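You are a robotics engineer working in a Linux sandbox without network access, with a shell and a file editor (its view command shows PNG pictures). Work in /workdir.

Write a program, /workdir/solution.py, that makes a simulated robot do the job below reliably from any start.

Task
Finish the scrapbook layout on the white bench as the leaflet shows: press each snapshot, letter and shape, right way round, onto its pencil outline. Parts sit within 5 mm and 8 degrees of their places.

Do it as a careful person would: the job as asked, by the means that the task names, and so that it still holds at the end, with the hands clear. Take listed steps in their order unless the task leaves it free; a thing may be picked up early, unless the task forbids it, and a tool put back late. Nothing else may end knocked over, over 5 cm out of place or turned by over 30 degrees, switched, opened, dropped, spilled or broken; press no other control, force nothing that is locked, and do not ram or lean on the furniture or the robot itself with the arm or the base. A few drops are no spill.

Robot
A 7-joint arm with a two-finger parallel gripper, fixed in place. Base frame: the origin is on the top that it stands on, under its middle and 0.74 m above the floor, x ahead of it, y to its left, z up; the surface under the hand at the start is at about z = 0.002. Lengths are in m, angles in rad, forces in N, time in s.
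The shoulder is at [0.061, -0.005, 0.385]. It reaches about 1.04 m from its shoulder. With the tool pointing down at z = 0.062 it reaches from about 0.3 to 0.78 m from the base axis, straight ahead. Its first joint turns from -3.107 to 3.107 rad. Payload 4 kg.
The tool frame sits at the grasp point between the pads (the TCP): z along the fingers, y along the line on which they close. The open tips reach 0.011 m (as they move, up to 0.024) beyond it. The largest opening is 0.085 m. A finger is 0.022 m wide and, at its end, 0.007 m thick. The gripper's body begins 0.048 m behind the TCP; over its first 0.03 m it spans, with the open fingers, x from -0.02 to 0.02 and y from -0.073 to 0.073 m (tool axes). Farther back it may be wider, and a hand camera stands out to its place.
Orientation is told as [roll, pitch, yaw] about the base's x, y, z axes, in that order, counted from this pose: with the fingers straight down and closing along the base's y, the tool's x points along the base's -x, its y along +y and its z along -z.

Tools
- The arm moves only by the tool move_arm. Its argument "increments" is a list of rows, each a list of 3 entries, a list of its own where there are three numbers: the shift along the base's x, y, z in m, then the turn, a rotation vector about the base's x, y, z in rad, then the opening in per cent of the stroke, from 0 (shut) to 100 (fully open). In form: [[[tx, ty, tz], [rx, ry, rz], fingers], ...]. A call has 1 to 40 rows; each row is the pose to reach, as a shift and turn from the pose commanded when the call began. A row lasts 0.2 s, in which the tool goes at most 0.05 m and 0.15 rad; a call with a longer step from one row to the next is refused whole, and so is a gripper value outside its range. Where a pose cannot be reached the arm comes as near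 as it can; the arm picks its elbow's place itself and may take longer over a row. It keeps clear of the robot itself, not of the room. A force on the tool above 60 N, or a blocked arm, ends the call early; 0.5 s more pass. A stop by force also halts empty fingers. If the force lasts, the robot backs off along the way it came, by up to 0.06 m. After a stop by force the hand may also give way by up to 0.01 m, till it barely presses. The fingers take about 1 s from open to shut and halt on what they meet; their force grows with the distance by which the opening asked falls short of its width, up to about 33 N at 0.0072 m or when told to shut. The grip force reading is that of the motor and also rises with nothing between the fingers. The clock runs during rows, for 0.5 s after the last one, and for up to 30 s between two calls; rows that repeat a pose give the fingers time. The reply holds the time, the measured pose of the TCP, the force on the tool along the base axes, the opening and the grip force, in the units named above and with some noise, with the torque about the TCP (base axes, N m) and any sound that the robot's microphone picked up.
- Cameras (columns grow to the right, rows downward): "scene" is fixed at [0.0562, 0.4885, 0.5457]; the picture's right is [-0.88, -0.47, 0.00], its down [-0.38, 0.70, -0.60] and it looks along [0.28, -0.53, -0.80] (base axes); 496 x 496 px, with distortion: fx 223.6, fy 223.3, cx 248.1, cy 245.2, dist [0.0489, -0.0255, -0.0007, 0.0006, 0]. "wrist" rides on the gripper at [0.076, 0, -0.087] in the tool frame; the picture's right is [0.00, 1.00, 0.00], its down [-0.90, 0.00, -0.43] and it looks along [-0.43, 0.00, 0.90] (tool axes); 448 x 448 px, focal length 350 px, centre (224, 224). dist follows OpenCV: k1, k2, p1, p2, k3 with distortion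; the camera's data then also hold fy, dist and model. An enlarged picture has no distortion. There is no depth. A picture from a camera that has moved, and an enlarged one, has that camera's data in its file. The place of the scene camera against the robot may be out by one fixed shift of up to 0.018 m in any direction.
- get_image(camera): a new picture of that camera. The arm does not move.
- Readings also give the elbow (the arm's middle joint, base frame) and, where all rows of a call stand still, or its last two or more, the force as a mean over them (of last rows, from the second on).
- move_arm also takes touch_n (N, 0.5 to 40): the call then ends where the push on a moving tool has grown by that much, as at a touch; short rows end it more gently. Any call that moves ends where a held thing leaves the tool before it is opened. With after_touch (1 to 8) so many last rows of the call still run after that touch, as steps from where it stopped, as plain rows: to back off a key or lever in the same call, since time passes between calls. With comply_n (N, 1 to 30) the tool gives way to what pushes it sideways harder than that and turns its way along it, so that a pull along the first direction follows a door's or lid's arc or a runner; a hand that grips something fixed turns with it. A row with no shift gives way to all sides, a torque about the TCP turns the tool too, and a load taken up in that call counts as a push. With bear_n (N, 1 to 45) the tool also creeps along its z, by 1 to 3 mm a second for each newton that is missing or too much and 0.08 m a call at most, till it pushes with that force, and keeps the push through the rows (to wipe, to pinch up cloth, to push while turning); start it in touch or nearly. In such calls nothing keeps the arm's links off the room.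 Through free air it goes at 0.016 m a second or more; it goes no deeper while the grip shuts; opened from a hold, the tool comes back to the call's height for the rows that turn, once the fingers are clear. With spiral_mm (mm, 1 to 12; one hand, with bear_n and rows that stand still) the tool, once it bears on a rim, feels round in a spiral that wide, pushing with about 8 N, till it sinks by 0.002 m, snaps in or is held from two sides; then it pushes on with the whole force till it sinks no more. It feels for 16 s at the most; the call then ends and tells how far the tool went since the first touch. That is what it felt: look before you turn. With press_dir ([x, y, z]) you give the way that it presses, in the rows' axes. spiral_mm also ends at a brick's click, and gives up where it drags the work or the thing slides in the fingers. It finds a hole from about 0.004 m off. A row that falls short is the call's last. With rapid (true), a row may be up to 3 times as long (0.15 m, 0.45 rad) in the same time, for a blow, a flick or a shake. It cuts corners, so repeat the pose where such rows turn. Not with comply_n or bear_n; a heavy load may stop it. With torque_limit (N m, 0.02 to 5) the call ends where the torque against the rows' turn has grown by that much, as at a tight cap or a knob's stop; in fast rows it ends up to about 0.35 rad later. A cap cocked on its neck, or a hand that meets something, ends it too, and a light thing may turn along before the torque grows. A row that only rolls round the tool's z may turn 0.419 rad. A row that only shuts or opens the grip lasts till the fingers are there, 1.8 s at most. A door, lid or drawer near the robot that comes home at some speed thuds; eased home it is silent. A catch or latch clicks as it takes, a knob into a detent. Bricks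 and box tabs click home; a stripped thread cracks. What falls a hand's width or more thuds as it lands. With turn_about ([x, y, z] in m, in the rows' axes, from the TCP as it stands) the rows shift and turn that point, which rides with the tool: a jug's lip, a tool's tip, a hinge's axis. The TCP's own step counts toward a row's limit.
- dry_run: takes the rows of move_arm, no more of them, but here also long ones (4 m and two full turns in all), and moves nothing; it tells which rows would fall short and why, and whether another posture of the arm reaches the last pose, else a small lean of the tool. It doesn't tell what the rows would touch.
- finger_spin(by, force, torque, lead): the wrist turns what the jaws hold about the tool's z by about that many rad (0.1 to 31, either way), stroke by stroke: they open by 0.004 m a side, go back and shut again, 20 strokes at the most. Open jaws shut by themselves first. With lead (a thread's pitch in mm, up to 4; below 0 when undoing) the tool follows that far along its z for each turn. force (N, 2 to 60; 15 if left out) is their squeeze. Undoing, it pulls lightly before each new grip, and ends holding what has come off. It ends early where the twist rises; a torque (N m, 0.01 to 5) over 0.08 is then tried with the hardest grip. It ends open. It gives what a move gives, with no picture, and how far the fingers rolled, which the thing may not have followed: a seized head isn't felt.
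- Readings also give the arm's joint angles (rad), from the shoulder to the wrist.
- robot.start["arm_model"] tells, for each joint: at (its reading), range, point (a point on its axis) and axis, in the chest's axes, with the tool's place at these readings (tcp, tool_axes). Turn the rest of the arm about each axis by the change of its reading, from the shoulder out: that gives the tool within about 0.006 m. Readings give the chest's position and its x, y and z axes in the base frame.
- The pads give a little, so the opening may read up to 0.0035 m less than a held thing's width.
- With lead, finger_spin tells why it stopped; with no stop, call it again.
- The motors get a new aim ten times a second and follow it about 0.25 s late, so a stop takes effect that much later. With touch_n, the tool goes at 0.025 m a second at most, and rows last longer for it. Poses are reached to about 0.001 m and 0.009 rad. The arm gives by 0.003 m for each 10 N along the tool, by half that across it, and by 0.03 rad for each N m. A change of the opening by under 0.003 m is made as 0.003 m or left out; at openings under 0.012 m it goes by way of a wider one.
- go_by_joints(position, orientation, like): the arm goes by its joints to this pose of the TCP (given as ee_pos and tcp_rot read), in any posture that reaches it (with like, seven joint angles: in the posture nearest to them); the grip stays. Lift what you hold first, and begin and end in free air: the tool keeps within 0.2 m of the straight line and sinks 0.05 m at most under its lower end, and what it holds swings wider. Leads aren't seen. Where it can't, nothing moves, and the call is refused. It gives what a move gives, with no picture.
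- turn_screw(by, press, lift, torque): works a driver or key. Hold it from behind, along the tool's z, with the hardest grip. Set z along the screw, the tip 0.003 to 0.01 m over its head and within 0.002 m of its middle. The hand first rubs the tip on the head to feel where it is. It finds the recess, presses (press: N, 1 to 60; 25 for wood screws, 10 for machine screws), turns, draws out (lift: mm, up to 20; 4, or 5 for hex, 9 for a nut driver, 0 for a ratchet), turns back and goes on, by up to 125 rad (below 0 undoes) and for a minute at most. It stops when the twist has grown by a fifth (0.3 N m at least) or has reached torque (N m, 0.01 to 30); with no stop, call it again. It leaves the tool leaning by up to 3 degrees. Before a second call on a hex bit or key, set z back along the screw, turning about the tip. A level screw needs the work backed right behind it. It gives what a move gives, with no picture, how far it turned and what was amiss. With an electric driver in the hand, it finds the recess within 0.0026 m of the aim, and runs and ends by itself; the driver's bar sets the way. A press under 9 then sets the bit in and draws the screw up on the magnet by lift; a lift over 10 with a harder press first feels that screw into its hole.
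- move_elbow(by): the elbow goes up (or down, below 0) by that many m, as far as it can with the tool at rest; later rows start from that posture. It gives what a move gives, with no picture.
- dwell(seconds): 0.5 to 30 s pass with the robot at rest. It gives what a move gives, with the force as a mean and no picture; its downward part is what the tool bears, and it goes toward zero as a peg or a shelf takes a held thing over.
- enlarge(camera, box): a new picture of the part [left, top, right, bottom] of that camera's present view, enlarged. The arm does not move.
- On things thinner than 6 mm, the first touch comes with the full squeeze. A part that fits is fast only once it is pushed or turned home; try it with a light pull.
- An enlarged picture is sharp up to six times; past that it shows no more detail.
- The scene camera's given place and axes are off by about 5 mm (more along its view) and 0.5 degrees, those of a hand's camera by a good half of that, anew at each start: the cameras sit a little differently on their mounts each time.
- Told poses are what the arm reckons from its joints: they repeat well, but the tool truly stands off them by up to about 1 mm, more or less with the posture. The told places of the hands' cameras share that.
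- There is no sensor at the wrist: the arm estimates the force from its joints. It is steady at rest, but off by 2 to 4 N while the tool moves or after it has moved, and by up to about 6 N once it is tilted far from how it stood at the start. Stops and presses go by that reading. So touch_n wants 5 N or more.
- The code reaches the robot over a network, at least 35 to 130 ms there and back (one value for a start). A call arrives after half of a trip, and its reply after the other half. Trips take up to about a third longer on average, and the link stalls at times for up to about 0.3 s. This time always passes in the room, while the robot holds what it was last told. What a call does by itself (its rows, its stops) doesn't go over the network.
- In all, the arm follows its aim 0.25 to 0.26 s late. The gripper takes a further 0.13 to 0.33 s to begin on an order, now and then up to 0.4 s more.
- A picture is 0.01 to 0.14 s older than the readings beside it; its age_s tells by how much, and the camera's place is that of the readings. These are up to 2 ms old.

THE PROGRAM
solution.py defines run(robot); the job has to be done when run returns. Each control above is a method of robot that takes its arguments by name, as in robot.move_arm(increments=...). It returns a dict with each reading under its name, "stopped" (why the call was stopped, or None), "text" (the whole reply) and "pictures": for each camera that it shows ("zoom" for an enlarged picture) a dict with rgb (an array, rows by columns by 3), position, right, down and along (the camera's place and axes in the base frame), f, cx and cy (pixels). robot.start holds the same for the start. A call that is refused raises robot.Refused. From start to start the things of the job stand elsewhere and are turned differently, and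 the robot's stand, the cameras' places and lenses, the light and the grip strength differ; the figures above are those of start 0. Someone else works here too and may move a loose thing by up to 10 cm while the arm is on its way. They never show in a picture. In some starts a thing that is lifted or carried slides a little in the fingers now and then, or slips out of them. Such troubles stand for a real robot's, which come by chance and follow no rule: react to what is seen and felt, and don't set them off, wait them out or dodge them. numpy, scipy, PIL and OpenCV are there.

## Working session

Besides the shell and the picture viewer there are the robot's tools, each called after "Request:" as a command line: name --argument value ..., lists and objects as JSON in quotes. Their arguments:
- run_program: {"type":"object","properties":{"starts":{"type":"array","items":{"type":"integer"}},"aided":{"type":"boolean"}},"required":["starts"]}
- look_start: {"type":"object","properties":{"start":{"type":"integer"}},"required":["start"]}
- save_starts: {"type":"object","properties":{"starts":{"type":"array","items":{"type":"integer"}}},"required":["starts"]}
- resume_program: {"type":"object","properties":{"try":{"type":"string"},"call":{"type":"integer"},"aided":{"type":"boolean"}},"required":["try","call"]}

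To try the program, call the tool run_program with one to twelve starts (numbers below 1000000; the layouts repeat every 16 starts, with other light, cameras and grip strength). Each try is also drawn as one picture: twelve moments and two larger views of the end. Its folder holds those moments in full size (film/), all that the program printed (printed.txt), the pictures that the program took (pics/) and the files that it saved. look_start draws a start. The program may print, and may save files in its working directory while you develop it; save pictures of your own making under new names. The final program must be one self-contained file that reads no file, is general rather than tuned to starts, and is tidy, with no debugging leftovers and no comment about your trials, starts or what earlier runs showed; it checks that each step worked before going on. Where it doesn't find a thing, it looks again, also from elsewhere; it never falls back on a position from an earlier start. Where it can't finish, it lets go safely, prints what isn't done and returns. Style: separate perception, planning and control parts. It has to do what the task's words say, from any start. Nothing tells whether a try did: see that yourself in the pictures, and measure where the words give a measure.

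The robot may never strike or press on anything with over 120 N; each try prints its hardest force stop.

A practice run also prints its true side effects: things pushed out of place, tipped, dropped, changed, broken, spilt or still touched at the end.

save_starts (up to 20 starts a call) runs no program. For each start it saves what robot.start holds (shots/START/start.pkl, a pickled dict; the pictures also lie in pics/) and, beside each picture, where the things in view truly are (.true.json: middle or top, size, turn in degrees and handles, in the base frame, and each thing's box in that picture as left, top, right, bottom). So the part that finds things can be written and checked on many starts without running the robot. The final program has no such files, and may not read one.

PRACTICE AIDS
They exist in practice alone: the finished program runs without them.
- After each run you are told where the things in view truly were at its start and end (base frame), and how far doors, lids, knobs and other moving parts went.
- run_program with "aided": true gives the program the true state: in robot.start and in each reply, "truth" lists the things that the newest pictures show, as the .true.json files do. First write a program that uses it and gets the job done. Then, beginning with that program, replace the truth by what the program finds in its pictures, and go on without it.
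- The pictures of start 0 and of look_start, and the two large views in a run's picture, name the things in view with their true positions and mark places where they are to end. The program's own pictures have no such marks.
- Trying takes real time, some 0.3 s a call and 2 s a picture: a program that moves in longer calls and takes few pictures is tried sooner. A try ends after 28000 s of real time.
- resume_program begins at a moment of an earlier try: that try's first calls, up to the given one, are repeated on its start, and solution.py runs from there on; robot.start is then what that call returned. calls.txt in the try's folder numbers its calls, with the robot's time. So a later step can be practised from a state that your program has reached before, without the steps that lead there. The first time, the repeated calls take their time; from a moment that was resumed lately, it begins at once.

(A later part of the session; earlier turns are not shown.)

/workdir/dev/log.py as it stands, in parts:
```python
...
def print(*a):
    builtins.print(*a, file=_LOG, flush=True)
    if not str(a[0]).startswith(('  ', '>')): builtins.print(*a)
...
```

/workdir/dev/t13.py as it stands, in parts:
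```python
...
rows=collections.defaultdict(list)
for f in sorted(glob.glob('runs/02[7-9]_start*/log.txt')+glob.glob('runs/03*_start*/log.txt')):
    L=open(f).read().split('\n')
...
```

View /workdir/v/a.png

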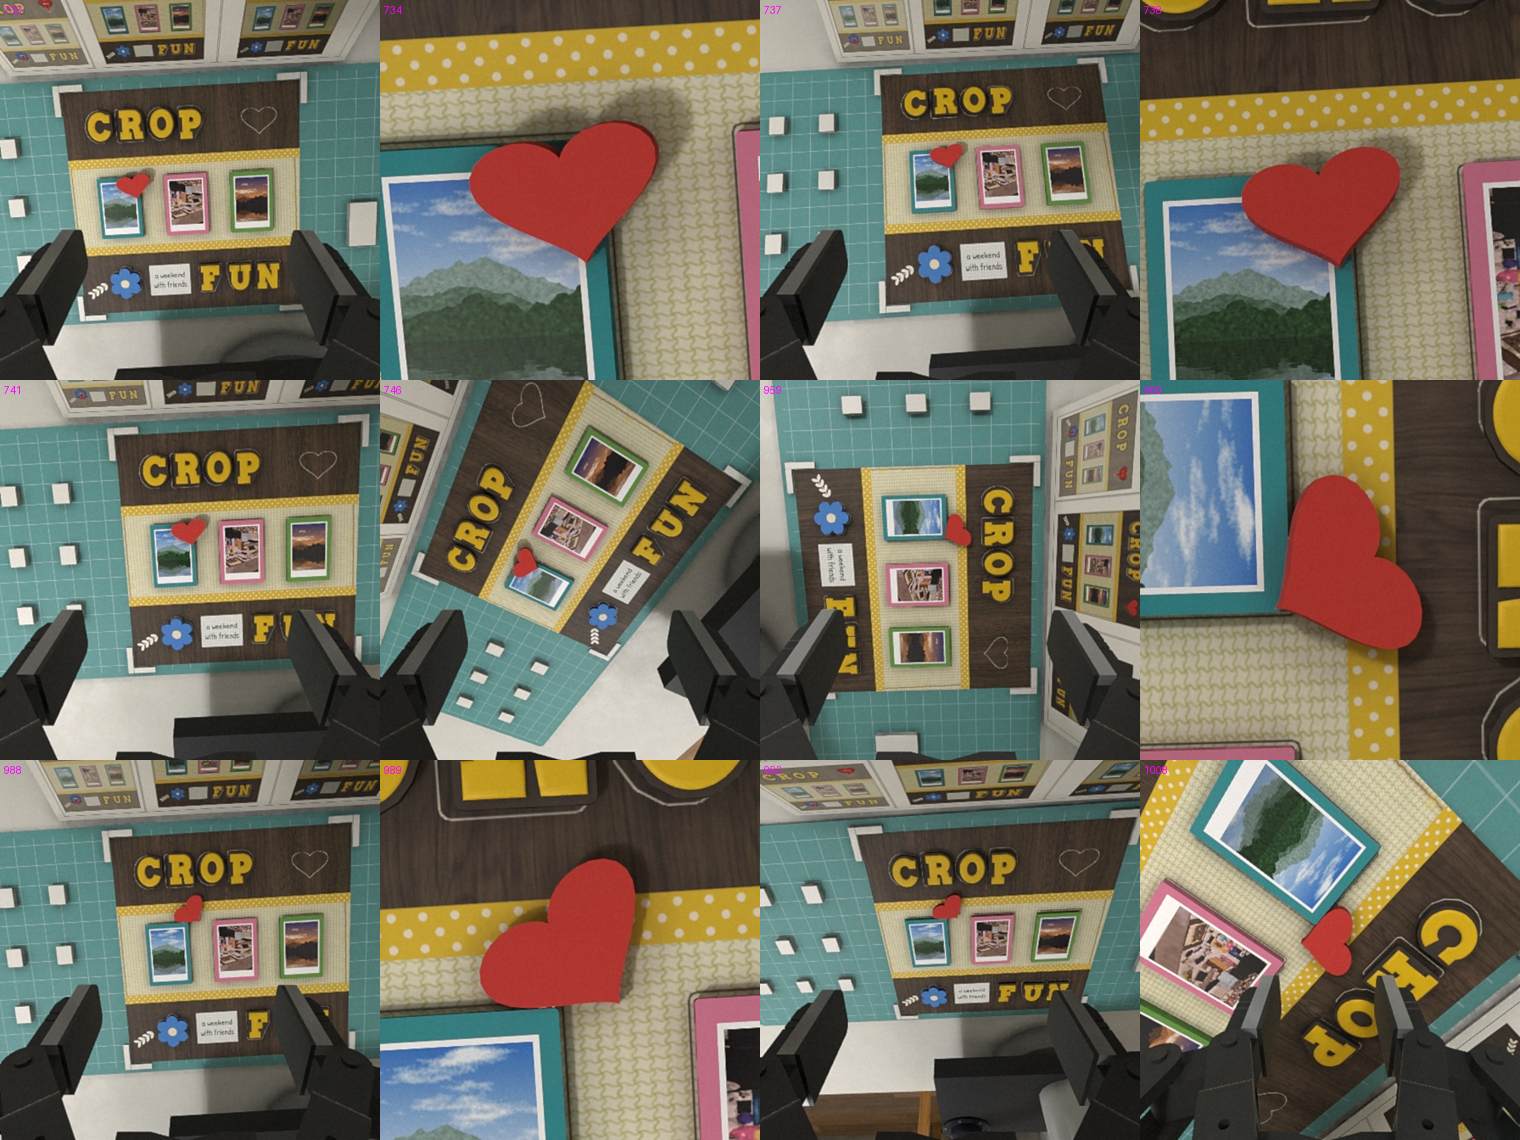

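View /workdir/v/b.png

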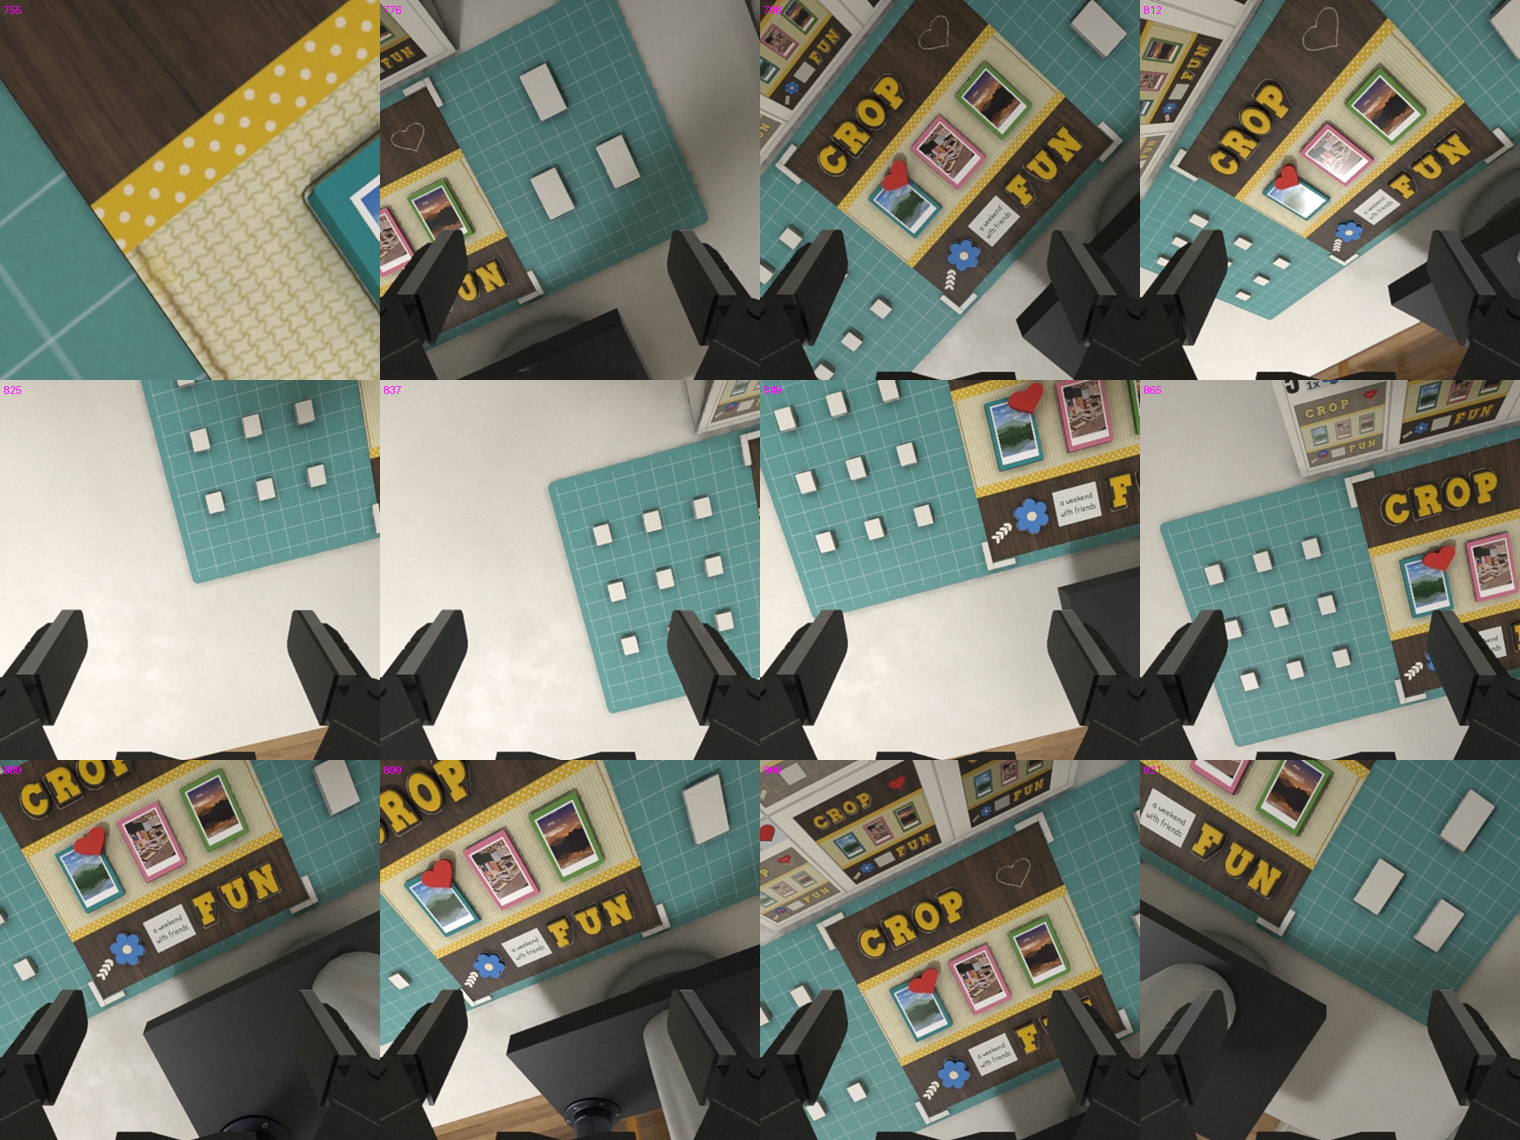

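```bash
cd /workdir && sed -i "s#glob.glob('runs/02\[7-9\]_start#glob.glob('runs/02[7-8]_start#" dev/t13.py && python3 dev/t13.py | sed -n '/^====$/,$p'; python3 - <<'E'
import re,glob,collections,numpy as np
R=collections.defaultdict(list)
for f in sorted(glob.glob('/workdir/runs/027_start*/log.txt')):
    L=open(f).read().split('\n')
    if '23/' in f or 'start7' in f: continue
    for i,l in enumerate(L):
        m=re.match(r'> carry (.*) grip (\d+) twist (\S+) lean (\S+) tip (\S+)',l)
        if not m: continue
        s=[]
        for k in L[i+1:i+40]:
            if k.startswith('>'): break
            mm=re.match(r'\s+sight3 '+m.group(1)+r' \[(.*?)\] like (\S+) share (\S+) dguess \[(.*?)\] err \[(.*?)\]',k)
            if mm: s.append(np.r_[np.array(mm.group(4).split(),float)[:2],np.array(mm.group(5).split(),float)[:3]])
        if len(s)==2: R[m.group(1)].append(np.r_[s[0],s[1]])
np.set_printoptions(precision=1,suppress=True)
print('inhand dxy, err xyz | after dxy, err xyz')
for n,r in R.items(): print(f'{n:16s}',len(r),np.mean(r,0),' sd',np.std(r,0))
E
```

```text
====
green snapshot   n 9 yaw with 0.1/0.2 without 0.3/0.5   pos with 0.6/1.1 without 0.6/1.2
pink snapshot    n 10 yaw with 0.2/0.4 without 0.2/0.3   pos with 1.0/1.7 without 0.6/1.1
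teal snapshot    n 9 yaw with 0.3/0.5 without 0.3/0.6   pos with 0.5/0.8 without 0.8/1.3
letter P         n 10 yaw with 0.7/1.2 without 0.4/0.7   pos with 0.8/1.3 without 0.9/1.3
letter O         n 12 yaw with 2.3/7.9 without 7.6/23.7   pos with 0.8/1.7 without 0.8/1.6
letter R         n 10 yaw with 1.1/2.6 without 0.4/0.6   pos with 1.0/2.0 without 0.9/1.3
letter C         n 10 yaw with 1.1/2.2 without 1.1/3.2   pos with 1.2/2.3 without 1.0/1.8
letter N         n 11 yaw with 0.2/0.5 without 0.4/0.7   pos with 1.1/1.9 without 1.0/1.8
letter U         n 11 yaw with 0.4/1.2 without 0.5/1.0   pos with 0.8/2.2 without 1.1/2.3
letter F         n 10 yaw with 1.0/2.6 without 0.8/2.1   pos with 1.3/2.4 without 1.2/2.1
flower           n 7 yaw with 0.2/0.2 without 3.0/4.6   pos with 1.1/1.5 without 1.0/1.4
heart            n 9 yaw with 0.2/0.5 without 0.4/0.7   pos with 1.0/1.4 without 1.0/1.9
inhand dxy, err xyz | after dxy, err xyz
green snapshot   4 [ 0.1  0.5  0.6 -0.   0.   0.2 -0.3  0.4  0.2  0. ]  sd [0.7 0.4 0.9 0.4 0.2 0.3 0.3 0.6 0.7 0.2]
pink snapshot    4 [ 0.2  0.6  0.8  0.3  0.1 -0.3 -0.4  0.2  0.2  0. ]  sd [0.4 0.6 1.1 0.5 0.7 0.7 0.5 0.6 0.4 0.2]
teal snapshot    4 [ 0.5  0.4  0.6  0.4  0.2 -0.2 -0.1  0.2  0.1  0. ]  sd [0.7 0.4 1.  0.5 0.6 0.4 0.  0.6 0.3 0.2]
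letter P         4 [-0.4  0.2 -0.2  0.9  0.   0.1 -0.4 -0.1  0.2  0. ]  sd [0.2 0.4 0.5 0.8 0.2 0.4 0.3 0.5 0.6 0.2]
letter O         5 [-0.4  0.7 -0.6  1.5  0.1  0.2 -0.8 -0.3  0.5 -0.1]  sd [0.4 0.5 0.7 0.6 0.5 0.2 0.7 0.4 0.7 0.2]
letter R         4 [-0.7  1.  -0.4  1.7  0.8  0.5 -0.9 -0.1  0.4  0. ]  sd [0.2 0.3 0.3 0.9 0.8 0.6 0.4 0.6 0.6 0.2]
letter C         4 [-0.6  0.6 -0.3  1.2  0.5  0.2 -0.6 -0.2  0.6  0. ]  sd [0.4 0.3 0.6 0.8 0.4 0.4 0.5 0.2 0.7 0.2]
letter N         4 [-0.6 -0.3 -0.3 -0.3  0.   0.5  0.9  0.  -0.1  0. ]  sd [0.4 0.9 0.5 0.3 0.6 0.2 0.6 0.4 0.4 0.2]
letter U         4 [-0.3 -0.8 -0.  -0.4 -0.4  0.1  0.2 -0.1  0.2  0. ]  sd [0.2 0.3 0.3 0.1 0.2 0.2 0.3 0.4 0.2 0.2]
letter F         4 [-1.  -0.7 -0.4  0.2 -0.2  0.7 -0.4 -0.2  0.2  0. ]  sd [0.3 0.7 0.4 1.2 0.4 0.2 1.  0.5 0.5 0.2]
flower           4 [ 0.2 -0.   0.1  0.3 -1.1 -0.4  0.4  0.2  0.3 -1.5]  sd [0.6 0.2 0.9 0.7 0.6 0.5 0.3 0.7 0.5 0.2]
heart            4 [ 0.2 -0.1  0.8 -0.1  0.2 -0.7 -0.1 -0.1  0.2 -0.5]  sd [0.6 0.5 1.1 0.5 0.4 0.7 0.4 0.9 0.7 0.2]
```

```bash
cd /workdir && md5sum solution.py && wc -l src/* solution.py && cat build.sh && diff -rq src old/src_029; ls runs | tail -20
```

```text
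30a4248e2f9648d2df92552f336789db  solution.py
   274 src/a_shapes.py
   234 src/b_perception.py
   445 src/c_planning.py
   166 src/d_control.py
   469 src/e_job.py
  1588 solution.py
  3176 total
#!/bin/sh
cd /workdir
cat src/a_shapes.py src/b_perception.py src/c_planning.py src/d_control.py src/e_job.py > solution.py
[ "$1" = dev ] && cat dev/log.py >> solution.py
python3 -m py_compile solution.py && rm -rf __pycache__ && wc -l solution.py
027_start18
027_start23
027_start25
027_start7
028_start12
028_start14
028_start3
028_start9
029_start1008
029_start1009
029_start1010
029_start1011
029_start1012
029_start1013
029_start1014
029_start1015
029_start1016
029_start1017
029_start1018
029_start1019
```

```bash
cd /workdir && cat src/a_shapes* 
```

```text
"""Finish the scrapbook layout: lay and press each part onto its pencil outline.

The file has five parts: what the things look like, perception, planning, control, and the job.
Lengths are in m and angles in rad, except where a drawing is given in mm.

A flat thing's pose is [x, y, z, yaw, tilt_x, tilt_y]: the middle of its face, the direction of its
u axis (to the right as one reads it; v is up), and a tilt about the base's x and y axes.
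The hand's pose is [x, y, z, yaw, lean]: the TCP, a turn about the vertical, and a lean about the
closing axis that raises the camera's side.
"""
import contextlib
import itertools
from collections import namedtuple
from dataclasses import dataclass, field, replace

import cv2
import numpy as np
from scipy.ndimage import gaussian_filter1d, map_coordinates
from scipy.optimize import least_squares
from scipy.spatial.transform import Rotation

MM = 0.001
TURN = 2 * np.pi


class Setback(Exception):
    """A step did not work; the message says what was seen or felt."""


class Obstacle(Setback):
    """The hand met something that was not known to be there."""


class OutOfReach(Setback):
    """The arm came only near a pose."""


def wrapped(angle, period=TURN):
    return (angle + period / 2) % period - period / 2


def turned(points, angle):
    c, s = np.cos(angle), np.sin(angle)
    return np.asarray(points, float) @ np.array([[c, s], [-s, c]])


def level_pose(point, yaw):
    return np.array([*point[:3], yaw, 0.0, 0.0])


def axes_of(pose):
    """A flat thing's u axis, v axis and normal, as columns."""
    return cv2.Rodrigues(np.append(pose[4:], 0.0))[0] @ cv2.Rodrigues(np.array([0.0, 0.0, pose[3]]))[0]


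def to_base(pose, points):
    """Points (u, v) on a flat thing, as (x, y, z) in the base frame."""
    return np.asarray(points) @ axes_of(pose)[:, :2].T + pose[:3]


def to_local(pose, points):
    """Points in the base frame, as (u, v) on a flat thing seen from above."""
    return turned(np.asarray(points)[..., :2] - pose[:2], -pose[3])


def raised(pose, height):
    result = np.array(pose, float)
    result[2] += height
    return result


# ======================================================================================
# What the things look like
# ======================================================================================

def polygon(text):
    return MM * np.array([point.split(",") for point in text.split()], float)


def box(left, bottom, right, top):
    return MM * np.array([[left, bottom], [right, bottom], [right, top], [left, top]], float)


def oval(width, height):
    angles = np.linspace(0, TURN, 40, endpoint=False)
    return MM / 2 * np.column_stack([width * np.cos(angles), height * np.sin(angles)])


def petals(radius):
    """Six round petals of this radius (mm), one of them pointing up."""
    angles = np.linspace(0, TURN, 96, endpoint=False)
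    aside = wrapped(angles - TURN / 4, TURN / 6)
    reach = 14.5 * np.cos(aside) + np.sqrt(radius ** 2 - (14.5 * np.sin(aside)) ** 2)
    return MM * reach[:, None] * np.column_stack([np.cos(angles), np.sin(angles)])


def mirrored(right_half):
    return np.vstack([right_half, right_half[-2:0:-1] * [-1, 1]])


def hull(points, margin):
    """The convex hull of the points, grown by a margin (mm)."""
    cloud = (points[:, None] + oval(2 * margin, 2 * margin)).reshape(-1, 2) / MM
    ring = cv2.approxPolyDP(cv2.convexHull(cloud.astype(np.float32)), 0.1, True)
    return MM * ring[:, 0].astype(float)


def border_points(rings, spacing):
    """Points along the borders of an area (its outer ring, then its holes), and normals out of it."""
    points, normals = [], []
    for index, ring in enumerate(rings):
        anticlockwise = cv2.contourArea((ring / MM).astype(np.float32), oriented=True) > 0
        sign = 1 if anticlockwise == (index == 0) else -1
        for start, side in zip(ring, np.roll(ring, -1, axis=0) - ring):
            length = np.linalg.norm(side)
            count = max(1, round(length / spacing))
            points += [start + side * (k + 0.5) / count for k in range(count)]
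            normals += [sign * np.array([side[1], -side[0]]) / length] * count
    return np.array(points), np.array(normals)


# A tint turns a colour picture into a grey one in which the wanted colour is bright.
def tint(red, green, blue):
    return lambda rgb: rgb @ np.array([red, green, blue], np.float32)


def whiteness(rgb):
    return rgb.min(axis=-1)


YELLOW, RED, BLUE, GREEN = tint(0.5, 0.5, -1), tint(1, -1, 0), tint(-1, 0, 1), tint(0, 1, -1)
LIGHT, DARK = tint(0.5, 0.4, 0.1), tint(-0.5, -0.4, -0.1)

# Within `region`, the area `bright` stands out in the tint.  Both are lists of rings.
Patch = namedtuple("Patch", "tint bright region")
# Places where the tint drops along the normal or, for a drawn line, peaks.  A `wall` of the same colour may lie below.
Edges = namedtuple("Edges", "tint points normals is_line wall")
# The fingers close through `centre`, along the direction `angle`, on this width.
Grip = namedtuple("Grip", "angle centre width penalty")


@dataclass(eq=False)
class Figure:
    """A flat thing as the cameras see it."""
    name: str
    patches: list
    edges: list
    symmetry: int = 1

    @property
    def radius(self):
        return max(np.linalg.norm(ring, axis=1).max() for p in self.patches for ring in p.region)


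@dataclass(eq=False)
class Part(Figure):
    place: np.ndarray = None      # the middle of its pencil outline on the sheet
    outline: np.ndarray = None    # that outline, about its middle
    rim: np.ndarray = None        # the part's own footprint
    thickness: float = 0.007
    block: tuple = (20, 24)       # mm; the size of the block on which it is set out
    squeeze: float = 0.005        # by how much the fingers are told to close beyond its width
    hardest_grip: float = 9.0     # N; foam that takes more at that squeeze is jammed between the pads
    turn_doubt: float = 0.0       # by how much its turn may be misread while it is squeezed
    grips: list = field(default_factory=list)


def squashed(part, grip, width):
    """A part as it looks when the fingers have squeezed it to a width."""
    along = turned([1, 0], grip.angle)
    scale = np.eye(2) - max(1 - width / grip.width, 0) * np.outer(along, along)
    patches = [Patch(p.tint, *([ring @ scale for ring in rings] for rings in (p.bright, p.region)))
               for p in part.patches]
    return replace(part, patches=patches, edges=[e._replace(points=e.points @ scale) for e in part.edges])


def edges_of(colour, rings, spacing=1.2 * MM, is_line=False, wall=0.0):
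    return Edges(colour, *border_points(rings, spacing), is_line, wall)


def grip(degrees, u, v, width, penalty=0.0):
    return Grip(np.radians(degrees), MM * np.array([u, v]), MM * width, penalty)


def snapshot(name, colour, u):
    """A photo with a white border, wide at the bottom, in a coloured frame."""
    frame, border, photo = box(-28, -41, 28, 41), box(-23, -35, 23, 35), box(-21.5, -26.2, 21.5, 33.5)
    patches = [Patch(colour, [frame, border], [frame, photo]), Patch(whiteness, [border, photo], [frame])]
    return Part(f"{name} snapshot", patches, [edges_of(whiteness, [border], 2 * MM)],
                place=MM * np.array([u, 0]), outline=box(-29, -42, 29, 42), rim=frame, thickness=0.006,
                block=(36, 60), squeeze=0.0035, hardest_grip=np.inf,
                grips=[grip(0, 0, 0, 56), grip(0, 0, 18, 56, 0.5), grip(0, 0, -18, 56, 0.5)])


def letter(name, place, grip_u, grip_v, *glyph, **traits):
    """A yellow glyph on a dark foam base.  Taken by its top and bottom, it fits between neighbours."""
    base = hull(glyph[0], 2)
    width = np.ptp(base[:, 0]) / MM
    return Part(f"letter {name}", [Patch(YELLOW, list(glyph), [base])], [edges_of(YELLOW, glyph)],
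                place=MM * np.array(place), outline=hull(glyph[0], 3), rim=base,
                grips=[grip(90, grip_u, 0, 40), grip(0, 0, grip_v, width, 1.0)], **traits)


def shape(name, colour, place, rings, outline, grips, symmetry=1):
    """A foam shape of one colour; further rings are light dots on it."""
    thickness = 0.0065
    edges = [edges_of(colour, rings[:1], wall=thickness)] + [edges_of(YELLOW, [dot]) for dot in rings[1:]]
    return Part(name, [Patch(colour, rings, [hull(rings[0], 3)])], edges, symmetry,
                place=MM * np.array(place), outline=outline, rim=rings[0], thickness=thickness, grips=grips)


SNAPSHOTS = [snapshot("green", GREEN, 88), snapshot("pink", RED, 0), snapshot("teal", BLUE, -88)]

TITLE = [
    letter("P", (11.4, 106.7), -5, 6,
           polygon("-13.4,18 -13.4,9.2 -10.4,9.2 -10.4,-9.2 -13.4,-9.2 -13.4,-18 1.5,-18 1.5,-9.2 -1.1,-9.2 "
                   "-1.1,-5.9 5.7,-5.1 8.1,-4.1 10.6,-2.1 12.1,0.2 13.3,4.1 13.5,7.8 12.7,11.1 9.7,15.1 "
                   "5,17.6 2.3,18"),
           polygon("-1.1,9.1 1.6,9 3.3,7.9 3.8,5.5 2.9,3.9 0.8,3.1 -1.1,3.1")),
    letter("O", (-28.3, 106.7), 0, 0, oval(29, 36), oval(11.8, 17.2), symmetry=2, turn_doubt=0.12),
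    letter("R", (-68.3, 106.7), -4, -5,
           polygon("-14.4,18 -14.4,9.2 -11.5,9.2 -11.5,-9.2 -14.4,-9.2 -14.4,-18 0.1,-18 0.1,-9.2 -2.4,-9.2 "
                   "-2.4,-4.8 0.5,-5.1 1.8,-6.5 3.7,-18 14.4,-18 14.4,-8.8 11.7,-8.8 10.6,-3.8 9.4,-1.5 "
                   "12.2,2.6 12.9,6.1 12.4,10.7 10.6,14.2 8.1,16.4 4.3,17.9"),
           polygon("-2.4,9.1 0.8,9.1 2.5,8.5 3.4,7.2 3.1,5.1 1,4 -2.4,4")),
    letter("C", (-108.3, 106.7), 0.5, -1,
           polygon("-0.4,18 -3.5,17.3 -6.3,16 -10.8,11.9 -12.4,9.2 -13.8,5.5 -14.5,-1.4 -12.9,-8 -11.1,-11.5 "
                   "-9.3,-13.7 -6.6,-15.8 -4,-17.1 -1.2,-17.8 1.7,-18 6.3,-16.8 9.9,-14.4 13,-10.4 14.4,-6.1 "
                   "6.2,-3.5 4.8,-6.2 2.8,-8 0,-8.5 -1.7,-8 -3.9,-5.9 -5.2,-3 -5.6,0.6 -4.9,4 -2.8,7.2 "
                   "-1.4,8.2 0.6,8.6 3.5,7.8 6,4.9 13.4,4.9 13.4,14.8 8.5,14.8 4.8,17.3")),
]

SUBTITLE = [
    letter("N", (108.3, -106.7), 0, 10,
           polygon("-14.4,18 -14.4,9.2 -12.2,9.2 -12.2,-9.2 -14.4,-9.2 -14.4,-18 -2.2,-18 -2.2,-9.2 -4.4,-9.2 "
                   "-4.4,-0.4 4.7,-18 12.3,-18 12.3,9.2 14.4,9.2 14.4,18 2.2,18 2.2,9.2 4.4,9.2 4.4,0.4 -4.7,18")),
    letter("U", (68.3, -106.7), 0, 12,
           polygon("-14.4,18 -14.4,9.2 -11.9,9.2 -11.8,-5.3 -11,-8.9 -9.6,-12.1 -6.7,-15.6 -3.2,-17.5 0.7,-18 "
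                   "5.5,-16.6 9.4,-13 11.6,-7.7 12.2,-3.7 12.2,9.2 14.4,9.2 14.4,18 0.9,18 0.9,9.2 3.8,9.2 "
                   "3.9,-3.5 3,-7.2 1.8,-8.1 -0.4,-8.3 -2.4,-7.1 -3.4,-3.8 -3.4,9.2 -0.9,9.2 -0.9,18")),
    letter("F", (28.4, -106.7), -4, 9,
           polygon("-12.4,18 -12.4,8.5 -9.5,8.5 -9.5,-9.2 -12.4,-9.2 -12.4,-18 2.4,-18 2.4,-9.2 -0.6,-9.2 "
                   "-0.6,-4.9 5.4,-4.9 5.4,4 12.4,4 12.4,18"),
           box(-0.6, 4.5, 3.6, 8.4)),
]

SHAPES = [
    shape("flower", BLUE, (-89.6, -106.7), [petals(7.5), oval(12, 12)], petals(8.2),
          [grip(0, 0, 0, 40), grip(60, 0, 0, 40, 0.4), grip(120, 0, 0, 40, 0.4)], symmetry=6),
    shape("heart", RED, (99.4, 104.3),
          [mirrored(polygon("0,-15.3 2.3,-12.8 4.1,-11.2 13.6,-4.4 17.8,-0.7 19.6,1.2 21.3,4.1 21.9,7.1 21.3,9.9 "
                            "20,12 16.7,14.1 13.6,15.1 10.1,15.3 6.7,14.7 4.2,13.7 1.7,12 0,10.2"))],
          mirrored(polygon("0,-16.1 2.4,-13.9 6.3,-10.5 14.2,-4.9 17.6,-2 19.9,0.4 21.7,3.2 22.7,7 22.1,9.9 "
                           "20.2,12.8 17.5,14.6 13.9,15.8 9.6,15.9 6,15.3 3.4,14 0,11.5")),
          [grip(0, 0, 7, 44), grip(90, 0, 0, 30.6, 0.6)]),
]

STEPS = [SNAPSHOTS, TITLE, SUBTITLE, SHAPES]    # steps 2 to 5 of the leaflet; step 1 is the sheet
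PARTS = [part for step in STEPS for part in step]
LETTERS = TITLE + SUBTITLE


def layout_sheet():
    """Dark paper with a light band across it and a white card, on a teal mat."""
    paper, band, card = box(-152.4, -152.4, 152.4, 152.4), box(-152.4, -66, 152.4, 66), box(-56.6, -129, -0.6, -85)
    with_mat = box(-180, -152.4, 180, 152.4)
    patches = [Patch(LIGHT, [band, card], [with_mat]), Patch(RED, [paper], [with_mat])]
    edges = [edges_of(LIGHT, [band], 6 * MM), edges_of(LIGHT, [card], 3 * MM)]
    edges += [edges_of(DARK if part in SNAPSHOTS else LIGHT, [part.outline + part.place], 4 * MM, is_line=True)
              for part in PARTS]
    return Figure("layout sheet", patches, edges)


SHEET = layout_sheet()
```

```bash
cd /workdir && sed -n 1,420p src/b_perception*
```

```text
# ======================================================================================
# Perception
# ======================================================================================

Sighting = namedtuple("Sighting", "pose likeness edge_share")
Trace = namedtuple("Trace", "view points normals pixels tried")

# The entries of a pose that a fit may change: the thing slides where it rests, lies level at some height, or is loose.
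SLIDING, LEVEL, LOOSE = [0, 1, 3], [0, 1, 2, 3], [0, 1, 2, 3, 4, 5]
POSE_UNITS = np.diag([MM, MM, MM, 0.02, 0.02, 0.02])


def camera_axes(picture):
    return Rotation.from_matrix(np.column_stack([picture["right"], picture["down"], picture["along"]])).as_matrix()


class View:
    """A picture with its camera, which sits at `mount` (a shift and a turn) from the point `anchor`."""

    def __init__(self, picture, anchor, mount=np.zeros(6)):
        self.rgb = picture["rgb"].astype(np.float32)
        self.told_axes = camera_axes(picture)
        self.anchor = np.array(anchor, float)
        self.focal = np.array([picture["f"], picture.get("fy", picture["f"])])
        self.middle = np.array([picture["cx"], picture["cy"]]) - 0.5
        self.radial = picture.get("dist", (0, 0))[:2]
        self.set_mount(mount)

    def set_mount(self, mount):
        self.position = self.anchor + self.told_axes @ mount[:3]
        self.axes = self.told_axes @ Rotation.from_rotvec(mount[3:]).as_matrix()

    def project(self, points):
        """The pixels (column, row) of points; those far out of view land off the picture."""
        local = (points - self.position) @ self.axes
        plane = local[..., :2] / np.maximum(local[..., 2:], MM)
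        square = np.minimum((plane ** 2).sum(axis=-1, keepdims=True), 2.5)
        plane = plane * (1 + self.radial[0] * square + self.radial[1] * square ** 2)
        return np.clip(plane * self.focal + self.middle, -1e4, 1e4)

    def on_face(self, pixels, pose):
        """Where the rays of pixels meet a flat thing, as (u, v) on it; for pictures without distortion."""
        axes = axes_of(pose)
        origin = (self.position - pose[:3]) @ axes
        rays = np.column_stack([(pixels - self.middle) / self.focal, np.ones(len(pixels))]) @ self.axes.T @ axes
        return origin[:2] - origin[2] * rays[:, :2] / rays[:, 2:]

    def holds(self, pixels):
        return ((pixels >= 1) & (pixels <= np.array(self.rgb.shape[1::-1]) - 2)).all(axis=-1)

    def pixel_size(self, point):
        return np.linalg.norm(point[:3] - self.position) / self.focal[0]

    def from_above(self, pose, half, cell):
        """The plane round a pose as if seen from straight above, and which cells the picture covers."""
        ticks = cell * np.arange(-round(half / cell), round(half / cell) + 1)
        pixels = self.project(to_base(pose, np.dstack(np.meshgrid(ticks, ticks)))).astype(np.float32)
        smooth = cv2.GaussianBlur(self.rgb, (0, 0), max(0.4, 0.4 * cell / self.pixel_size(pose)))
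        return cv2.remap(smooth, pixels, None, cv2.INTER_LINEAR, borderMode=cv2.BORDER_REPLICATE), self.holds(pixels)


def stencil(rings, angle, half, cell):
    """An area, turned by an angle, drawn on the grid of `View.from_above`."""
    fine, size = 4, 2 * round(half / cell) + 1
    canvas = np.zeros((fine * size, fine * size), np.uint8)
    rings = [np.round(16 * (fine * (turned(ring, angle) / cell + size / 2) - 0.5)).astype(np.int32) for ring in rings]
    cv2.fillPoly(canvas, rings, 255, shift=4)
    return cv2.resize(canvas, (size, size), interpolation=cv2.INTER_AREA).astype(np.float32) / 255


def correlation(grey, patch, angle, half, cell):
    """How well a patch matches a tinted plan at each cell.  Faint matches count for less."""
    weight = stencil(patch.region, angle, half, cell)
    weight /= weight.sum()
    pattern = cv2.GaussianBlur(stencil(patch.bright, angle, half, cell), (0, 0), 0.7)
    pattern -= (weight * pattern).sum()
    pattern /= np.sqrt((weight * pattern ** 2).sum())
    spread = cv2.filter2D(grey * grey, -1, weight) - cv2.filter2D(grey, -1, weight) ** 2
    return cv2.filter2D(grey, -1, weight * pattern) / np.sqrt(np.maximum(spread, 0) + 8.0 ** 2)


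def search(view, figure, centre, span, cell, count=3):
    """The likeliest poses of a figure within `span` of a point, as (score, pose), the best first."""
    radius = figure.radius
    frame = level_pose(centre, 0.0)
    plan, covered = view.from_above(frame, span + radius, cell)
    greys = [patch.tint(plan) for patch in figure.patches]
    period = TURN / figure.symmetry
    steps = 2 * int(np.ceil(period * radius / (5 * max(cell, MM))))
    best, best_angle = np.full(covered.shape, -1.0), np.zeros(covered.shape)
    for angle in period * np.arange(steps) / steps:
        score = np.mean([correlation(grey, patch, angle, radius, cell)
                         for grey, patch in zip(greys, figure.patches)], axis=0)
        best_angle[score > best] = angle
        best = np.maximum(best, score)
    rows, columns = cell * (np.indices(best.shape) - len(best) // 2)
    best[~covered | (np.maximum(abs(rows), abs(columns)) > span)] = -1
    found = []
    for _ in range(count):
        peak = np.unravel_index(best.argmax(), best.shape)
        found.append((best[peak], level_pose(frame[:3] + [columns[peak], rows[peak], 0], best_angle[peak])))
        best[np.hypot(rows - rows[peak], columns - columns[peak]) < radius / 2] = -1
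    return found


def likeness(view, figure, pose, cell):
    """How well the picture matches a figure at just this pose; 1 is perfect."""
    plan, _ = view.from_above(pose, figure.radius, cell)
    middle = len(plan) // 2
    return np.mean([correlation(patch.tint(plan), patch, 0.0, figure.radius, cell)[middle, middle]
                    for patch in figure.patches])


def trace(view, edges, pose, reach):
    """Look across each edge of a model, within `reach`, for where the picture has it; not where its wall shows."""
    blur = max(view.pixel_size(pose), reach / 8)
    step = blur / 2
    offsets = step * np.arange(-np.ceil(reach / step) - 4, np.ceil(reach / step) + 5)
    pixels = view.project(to_base(pose, edges.points[:, None] + offsets[:, None] * edges.normals[:, None]))
    camera = (view.position - pose[:3]) @ axes_of(pose)
    wall_width = edges.wall * ((camera[:2] - edges.points) * edges.normals).sum(axis=1) / camera[2]
    tried = view.holds(pixels).all(axis=1) & (wall_width < 0.7 * MM)
    grey = cv2.GaussianBlur(edges.tint(view.rgb), (0, 0), 0.7)
    profiles = map_coordinates(grey, [pixels[..., 1], pixels[..., 0]], order=1, mode="nearest")
    response = -gaussian_filter1d(profiles, 2.0, axis=1, order=2 if edges.is_line else 1, mode="nearest")
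    index = (response * (1 - 0.5 * (offsets / reach) ** 2) * (abs(offsets) <= reach))[:, 1:-1].argmax(axis=1) + 1
    before, peak, after = (response[np.arange(len(index)), index + k] for k in (-1, 0, 1))
    found = tried & (peak >= np.maximum(before, after) * 0.97) & (peak > max(0.3, 0.2 * np.percentile(peak, 75)))
    shift = offsets[index] + step * np.clip((after - before) / (2 * (2 * peak - before - after) + 1e-6), -1, 1)
    seen = view.project(to_base(pose, edges.points + shift[:, None] * edges.normals))
    return Trace(view, edges.points[found], edges.normals[found], seen[found], tried.sum())


def traces_of(view, figure, pose, reach):
    return [trace(view, edges, pose, reach) for edges in figure.edges]


def misfit(traces, pose):
    """How far each traced edge lies from the model's, along its normal."""
    return np.concatenate([((t.view.on_face(t.pixels, pose) - t.points) * t.normals).sum(axis=1) for t in traces])


def edge_share(traces, pose, tolerance):
    return (abs(misfit(traces, pose)) < tolerance).sum() / max(1, sum(t.tried for t in traces))


def solve(traces, guess, free, tolerance):
    """The pose near a guess at which the model's edges lie on the traced ones."""
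    def residuals(steps):
        return np.append(misfit(traces, guess + steps @ POSE_UNITS[free]) / tolerance, 0.1 * steps)
    return guess + least_squares(residuals, np.zeros(len(free)), loss="cauchy", ftol=1e-5).x @ POSE_UNITS[free]


def fit(view, figure, pose, reaches, free):
    """Refine a pose until the figure's edges lie on the picture's; also the share of them that do."""
    for reach in reaches:
        traces = traces_of(view, figure, pose, reach)
        if sum(len(t.points) for t in traces) < 12:
            return pose, 0.0
        pose = solve(traces, pose, free, reach / 5)
    return pose, edge_share(traces, pose, max(0.5 * MM, view.pixel_size(pose)))


def best_sighting(view, part, guess, span, free):
    """The best fit of a part near a guess.  Of poses that look the same, it is the one nearest the guess."""
    _, rough = search(view, part, guess, span, part.radius / 25, count=1)[0]
    sightings = []
    for flip in (0, np.pi) if part.symmetry == 1 else (0,):
        start = np.array([*rough[:3], rough[3] + flip, *guess[4:]])
        pose, share = fit(view, part, start, (3 * MM, 1.5 * MM, 0.8 * MM), free)
        pose[3] = guess[3] + wrapped(pose[3] - guess[3], TURN / part.symmetry)
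        sightings.append(Sighting(pose, likeness(view, part, pose, 0.5 * MM), share))
    return max(sightings, key=lambda s: s.likeness + 0.005 * np.cos(s.pose[3] - guess[3]))


def measure_part(view, part, guess, span, free):
    """The part's exact pose near a guess, or None if it is not there."""
    seen = best_sighting(view, part, guess, span, free)
    if seen.likeness < 0.7 or seen.likeness + seen.edge_share < 1.3 or abs(seen.pose[2] - guess[2]) > 0.04:
        return None
    if part in LETTERS and seen.likeness < 0.92:
        rivals = (best_sighting(view, other, seen.pose, 5 * MM, free) for other in LETTERS if other is not part)
        if any(rival.likeness > seen.likeness for rival in rivals):
            return None
    return seen.pose


def triangulate(part, glimpses):
    """A part's pose with its true height and tilt, from pairs of a view and the pose that it suggests."""
    traces = [t for view, pose in glimpses for t in traces_of(view, part, pose, MM)]
    _, first = glimpses[0]
    return solve(traces, solve(traces, level_pose(first, first[3]), LEVEL, 3 * MM), LOOSE, 0.4 * MM)


def fit_sheet(view, guess, free):
    return fit(view, SHEET, guess, (10 * MM, 4 * MM, 2 * MM), free)


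def measure_sheet(view, guess, span):
    """The sheet's pose near a guess, or None if its band and outlines are not to be seen there."""
    _, rough = search(view, SHEET, guess, span, 4 * MM, count=1)[0]
    fits = [fit_sheet(view, level_pose(rough, rough[3] + flip), LEVEL) for flip in (0, np.pi)]
    pose, share = max(fits, key=lambda result: result[1])
    return pose if share > 0.5 else None


def calibrate(views, guesses, height, mount):
    """The pose of the sheet, which lies at a known height, and the hand camera's true mount, from several views.

    Also the largest share of its edges that a picture then fails to show in their places.
    The edges of one picture all share the error of the arm, so together they count as a dozen measurements.
    """
    groups = []
    for view, guess in zip(views, guesses):
        own, _ = fit_sheet(view, guess, LOOSE)
        traces = traces_of(view, SHEET, own, 1.5 * MM)
        sound = abs(misfit(traces, own)) < 0.7 * MM
        groups.append((traces, sound * np.sqrt(12 / max(sound.sum(), 12)) / (0.4 * MM)))
    doubt = np.array([0.02, 0.02, 0.1] + [3 * MM, 3 * MM, 8 * MM] + [0.005] * 3)

    def unpack(steps):
        x, y, yaw, *new_mount = np.append(guesses[0][SLIDING], mount) + steps * doubt
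        for view in views:
            view.set_mount(new_mount)
        return level_pose([x, y, height], yaw), np.array(new_mount)

    def residuals(steps):
        sheet, _ = unpack(steps)
        return np.concatenate([steps] + [misfit(traces, sheet) * weights for traces, weights in groups])

    sheet, mount = unpack(least_squares(residuals, np.zeros(len(doubt))).x)
    return sheet, mount, max(1 - edge_share(traces, sheet, 1.5 * MM) for traces, _ in groups)
```

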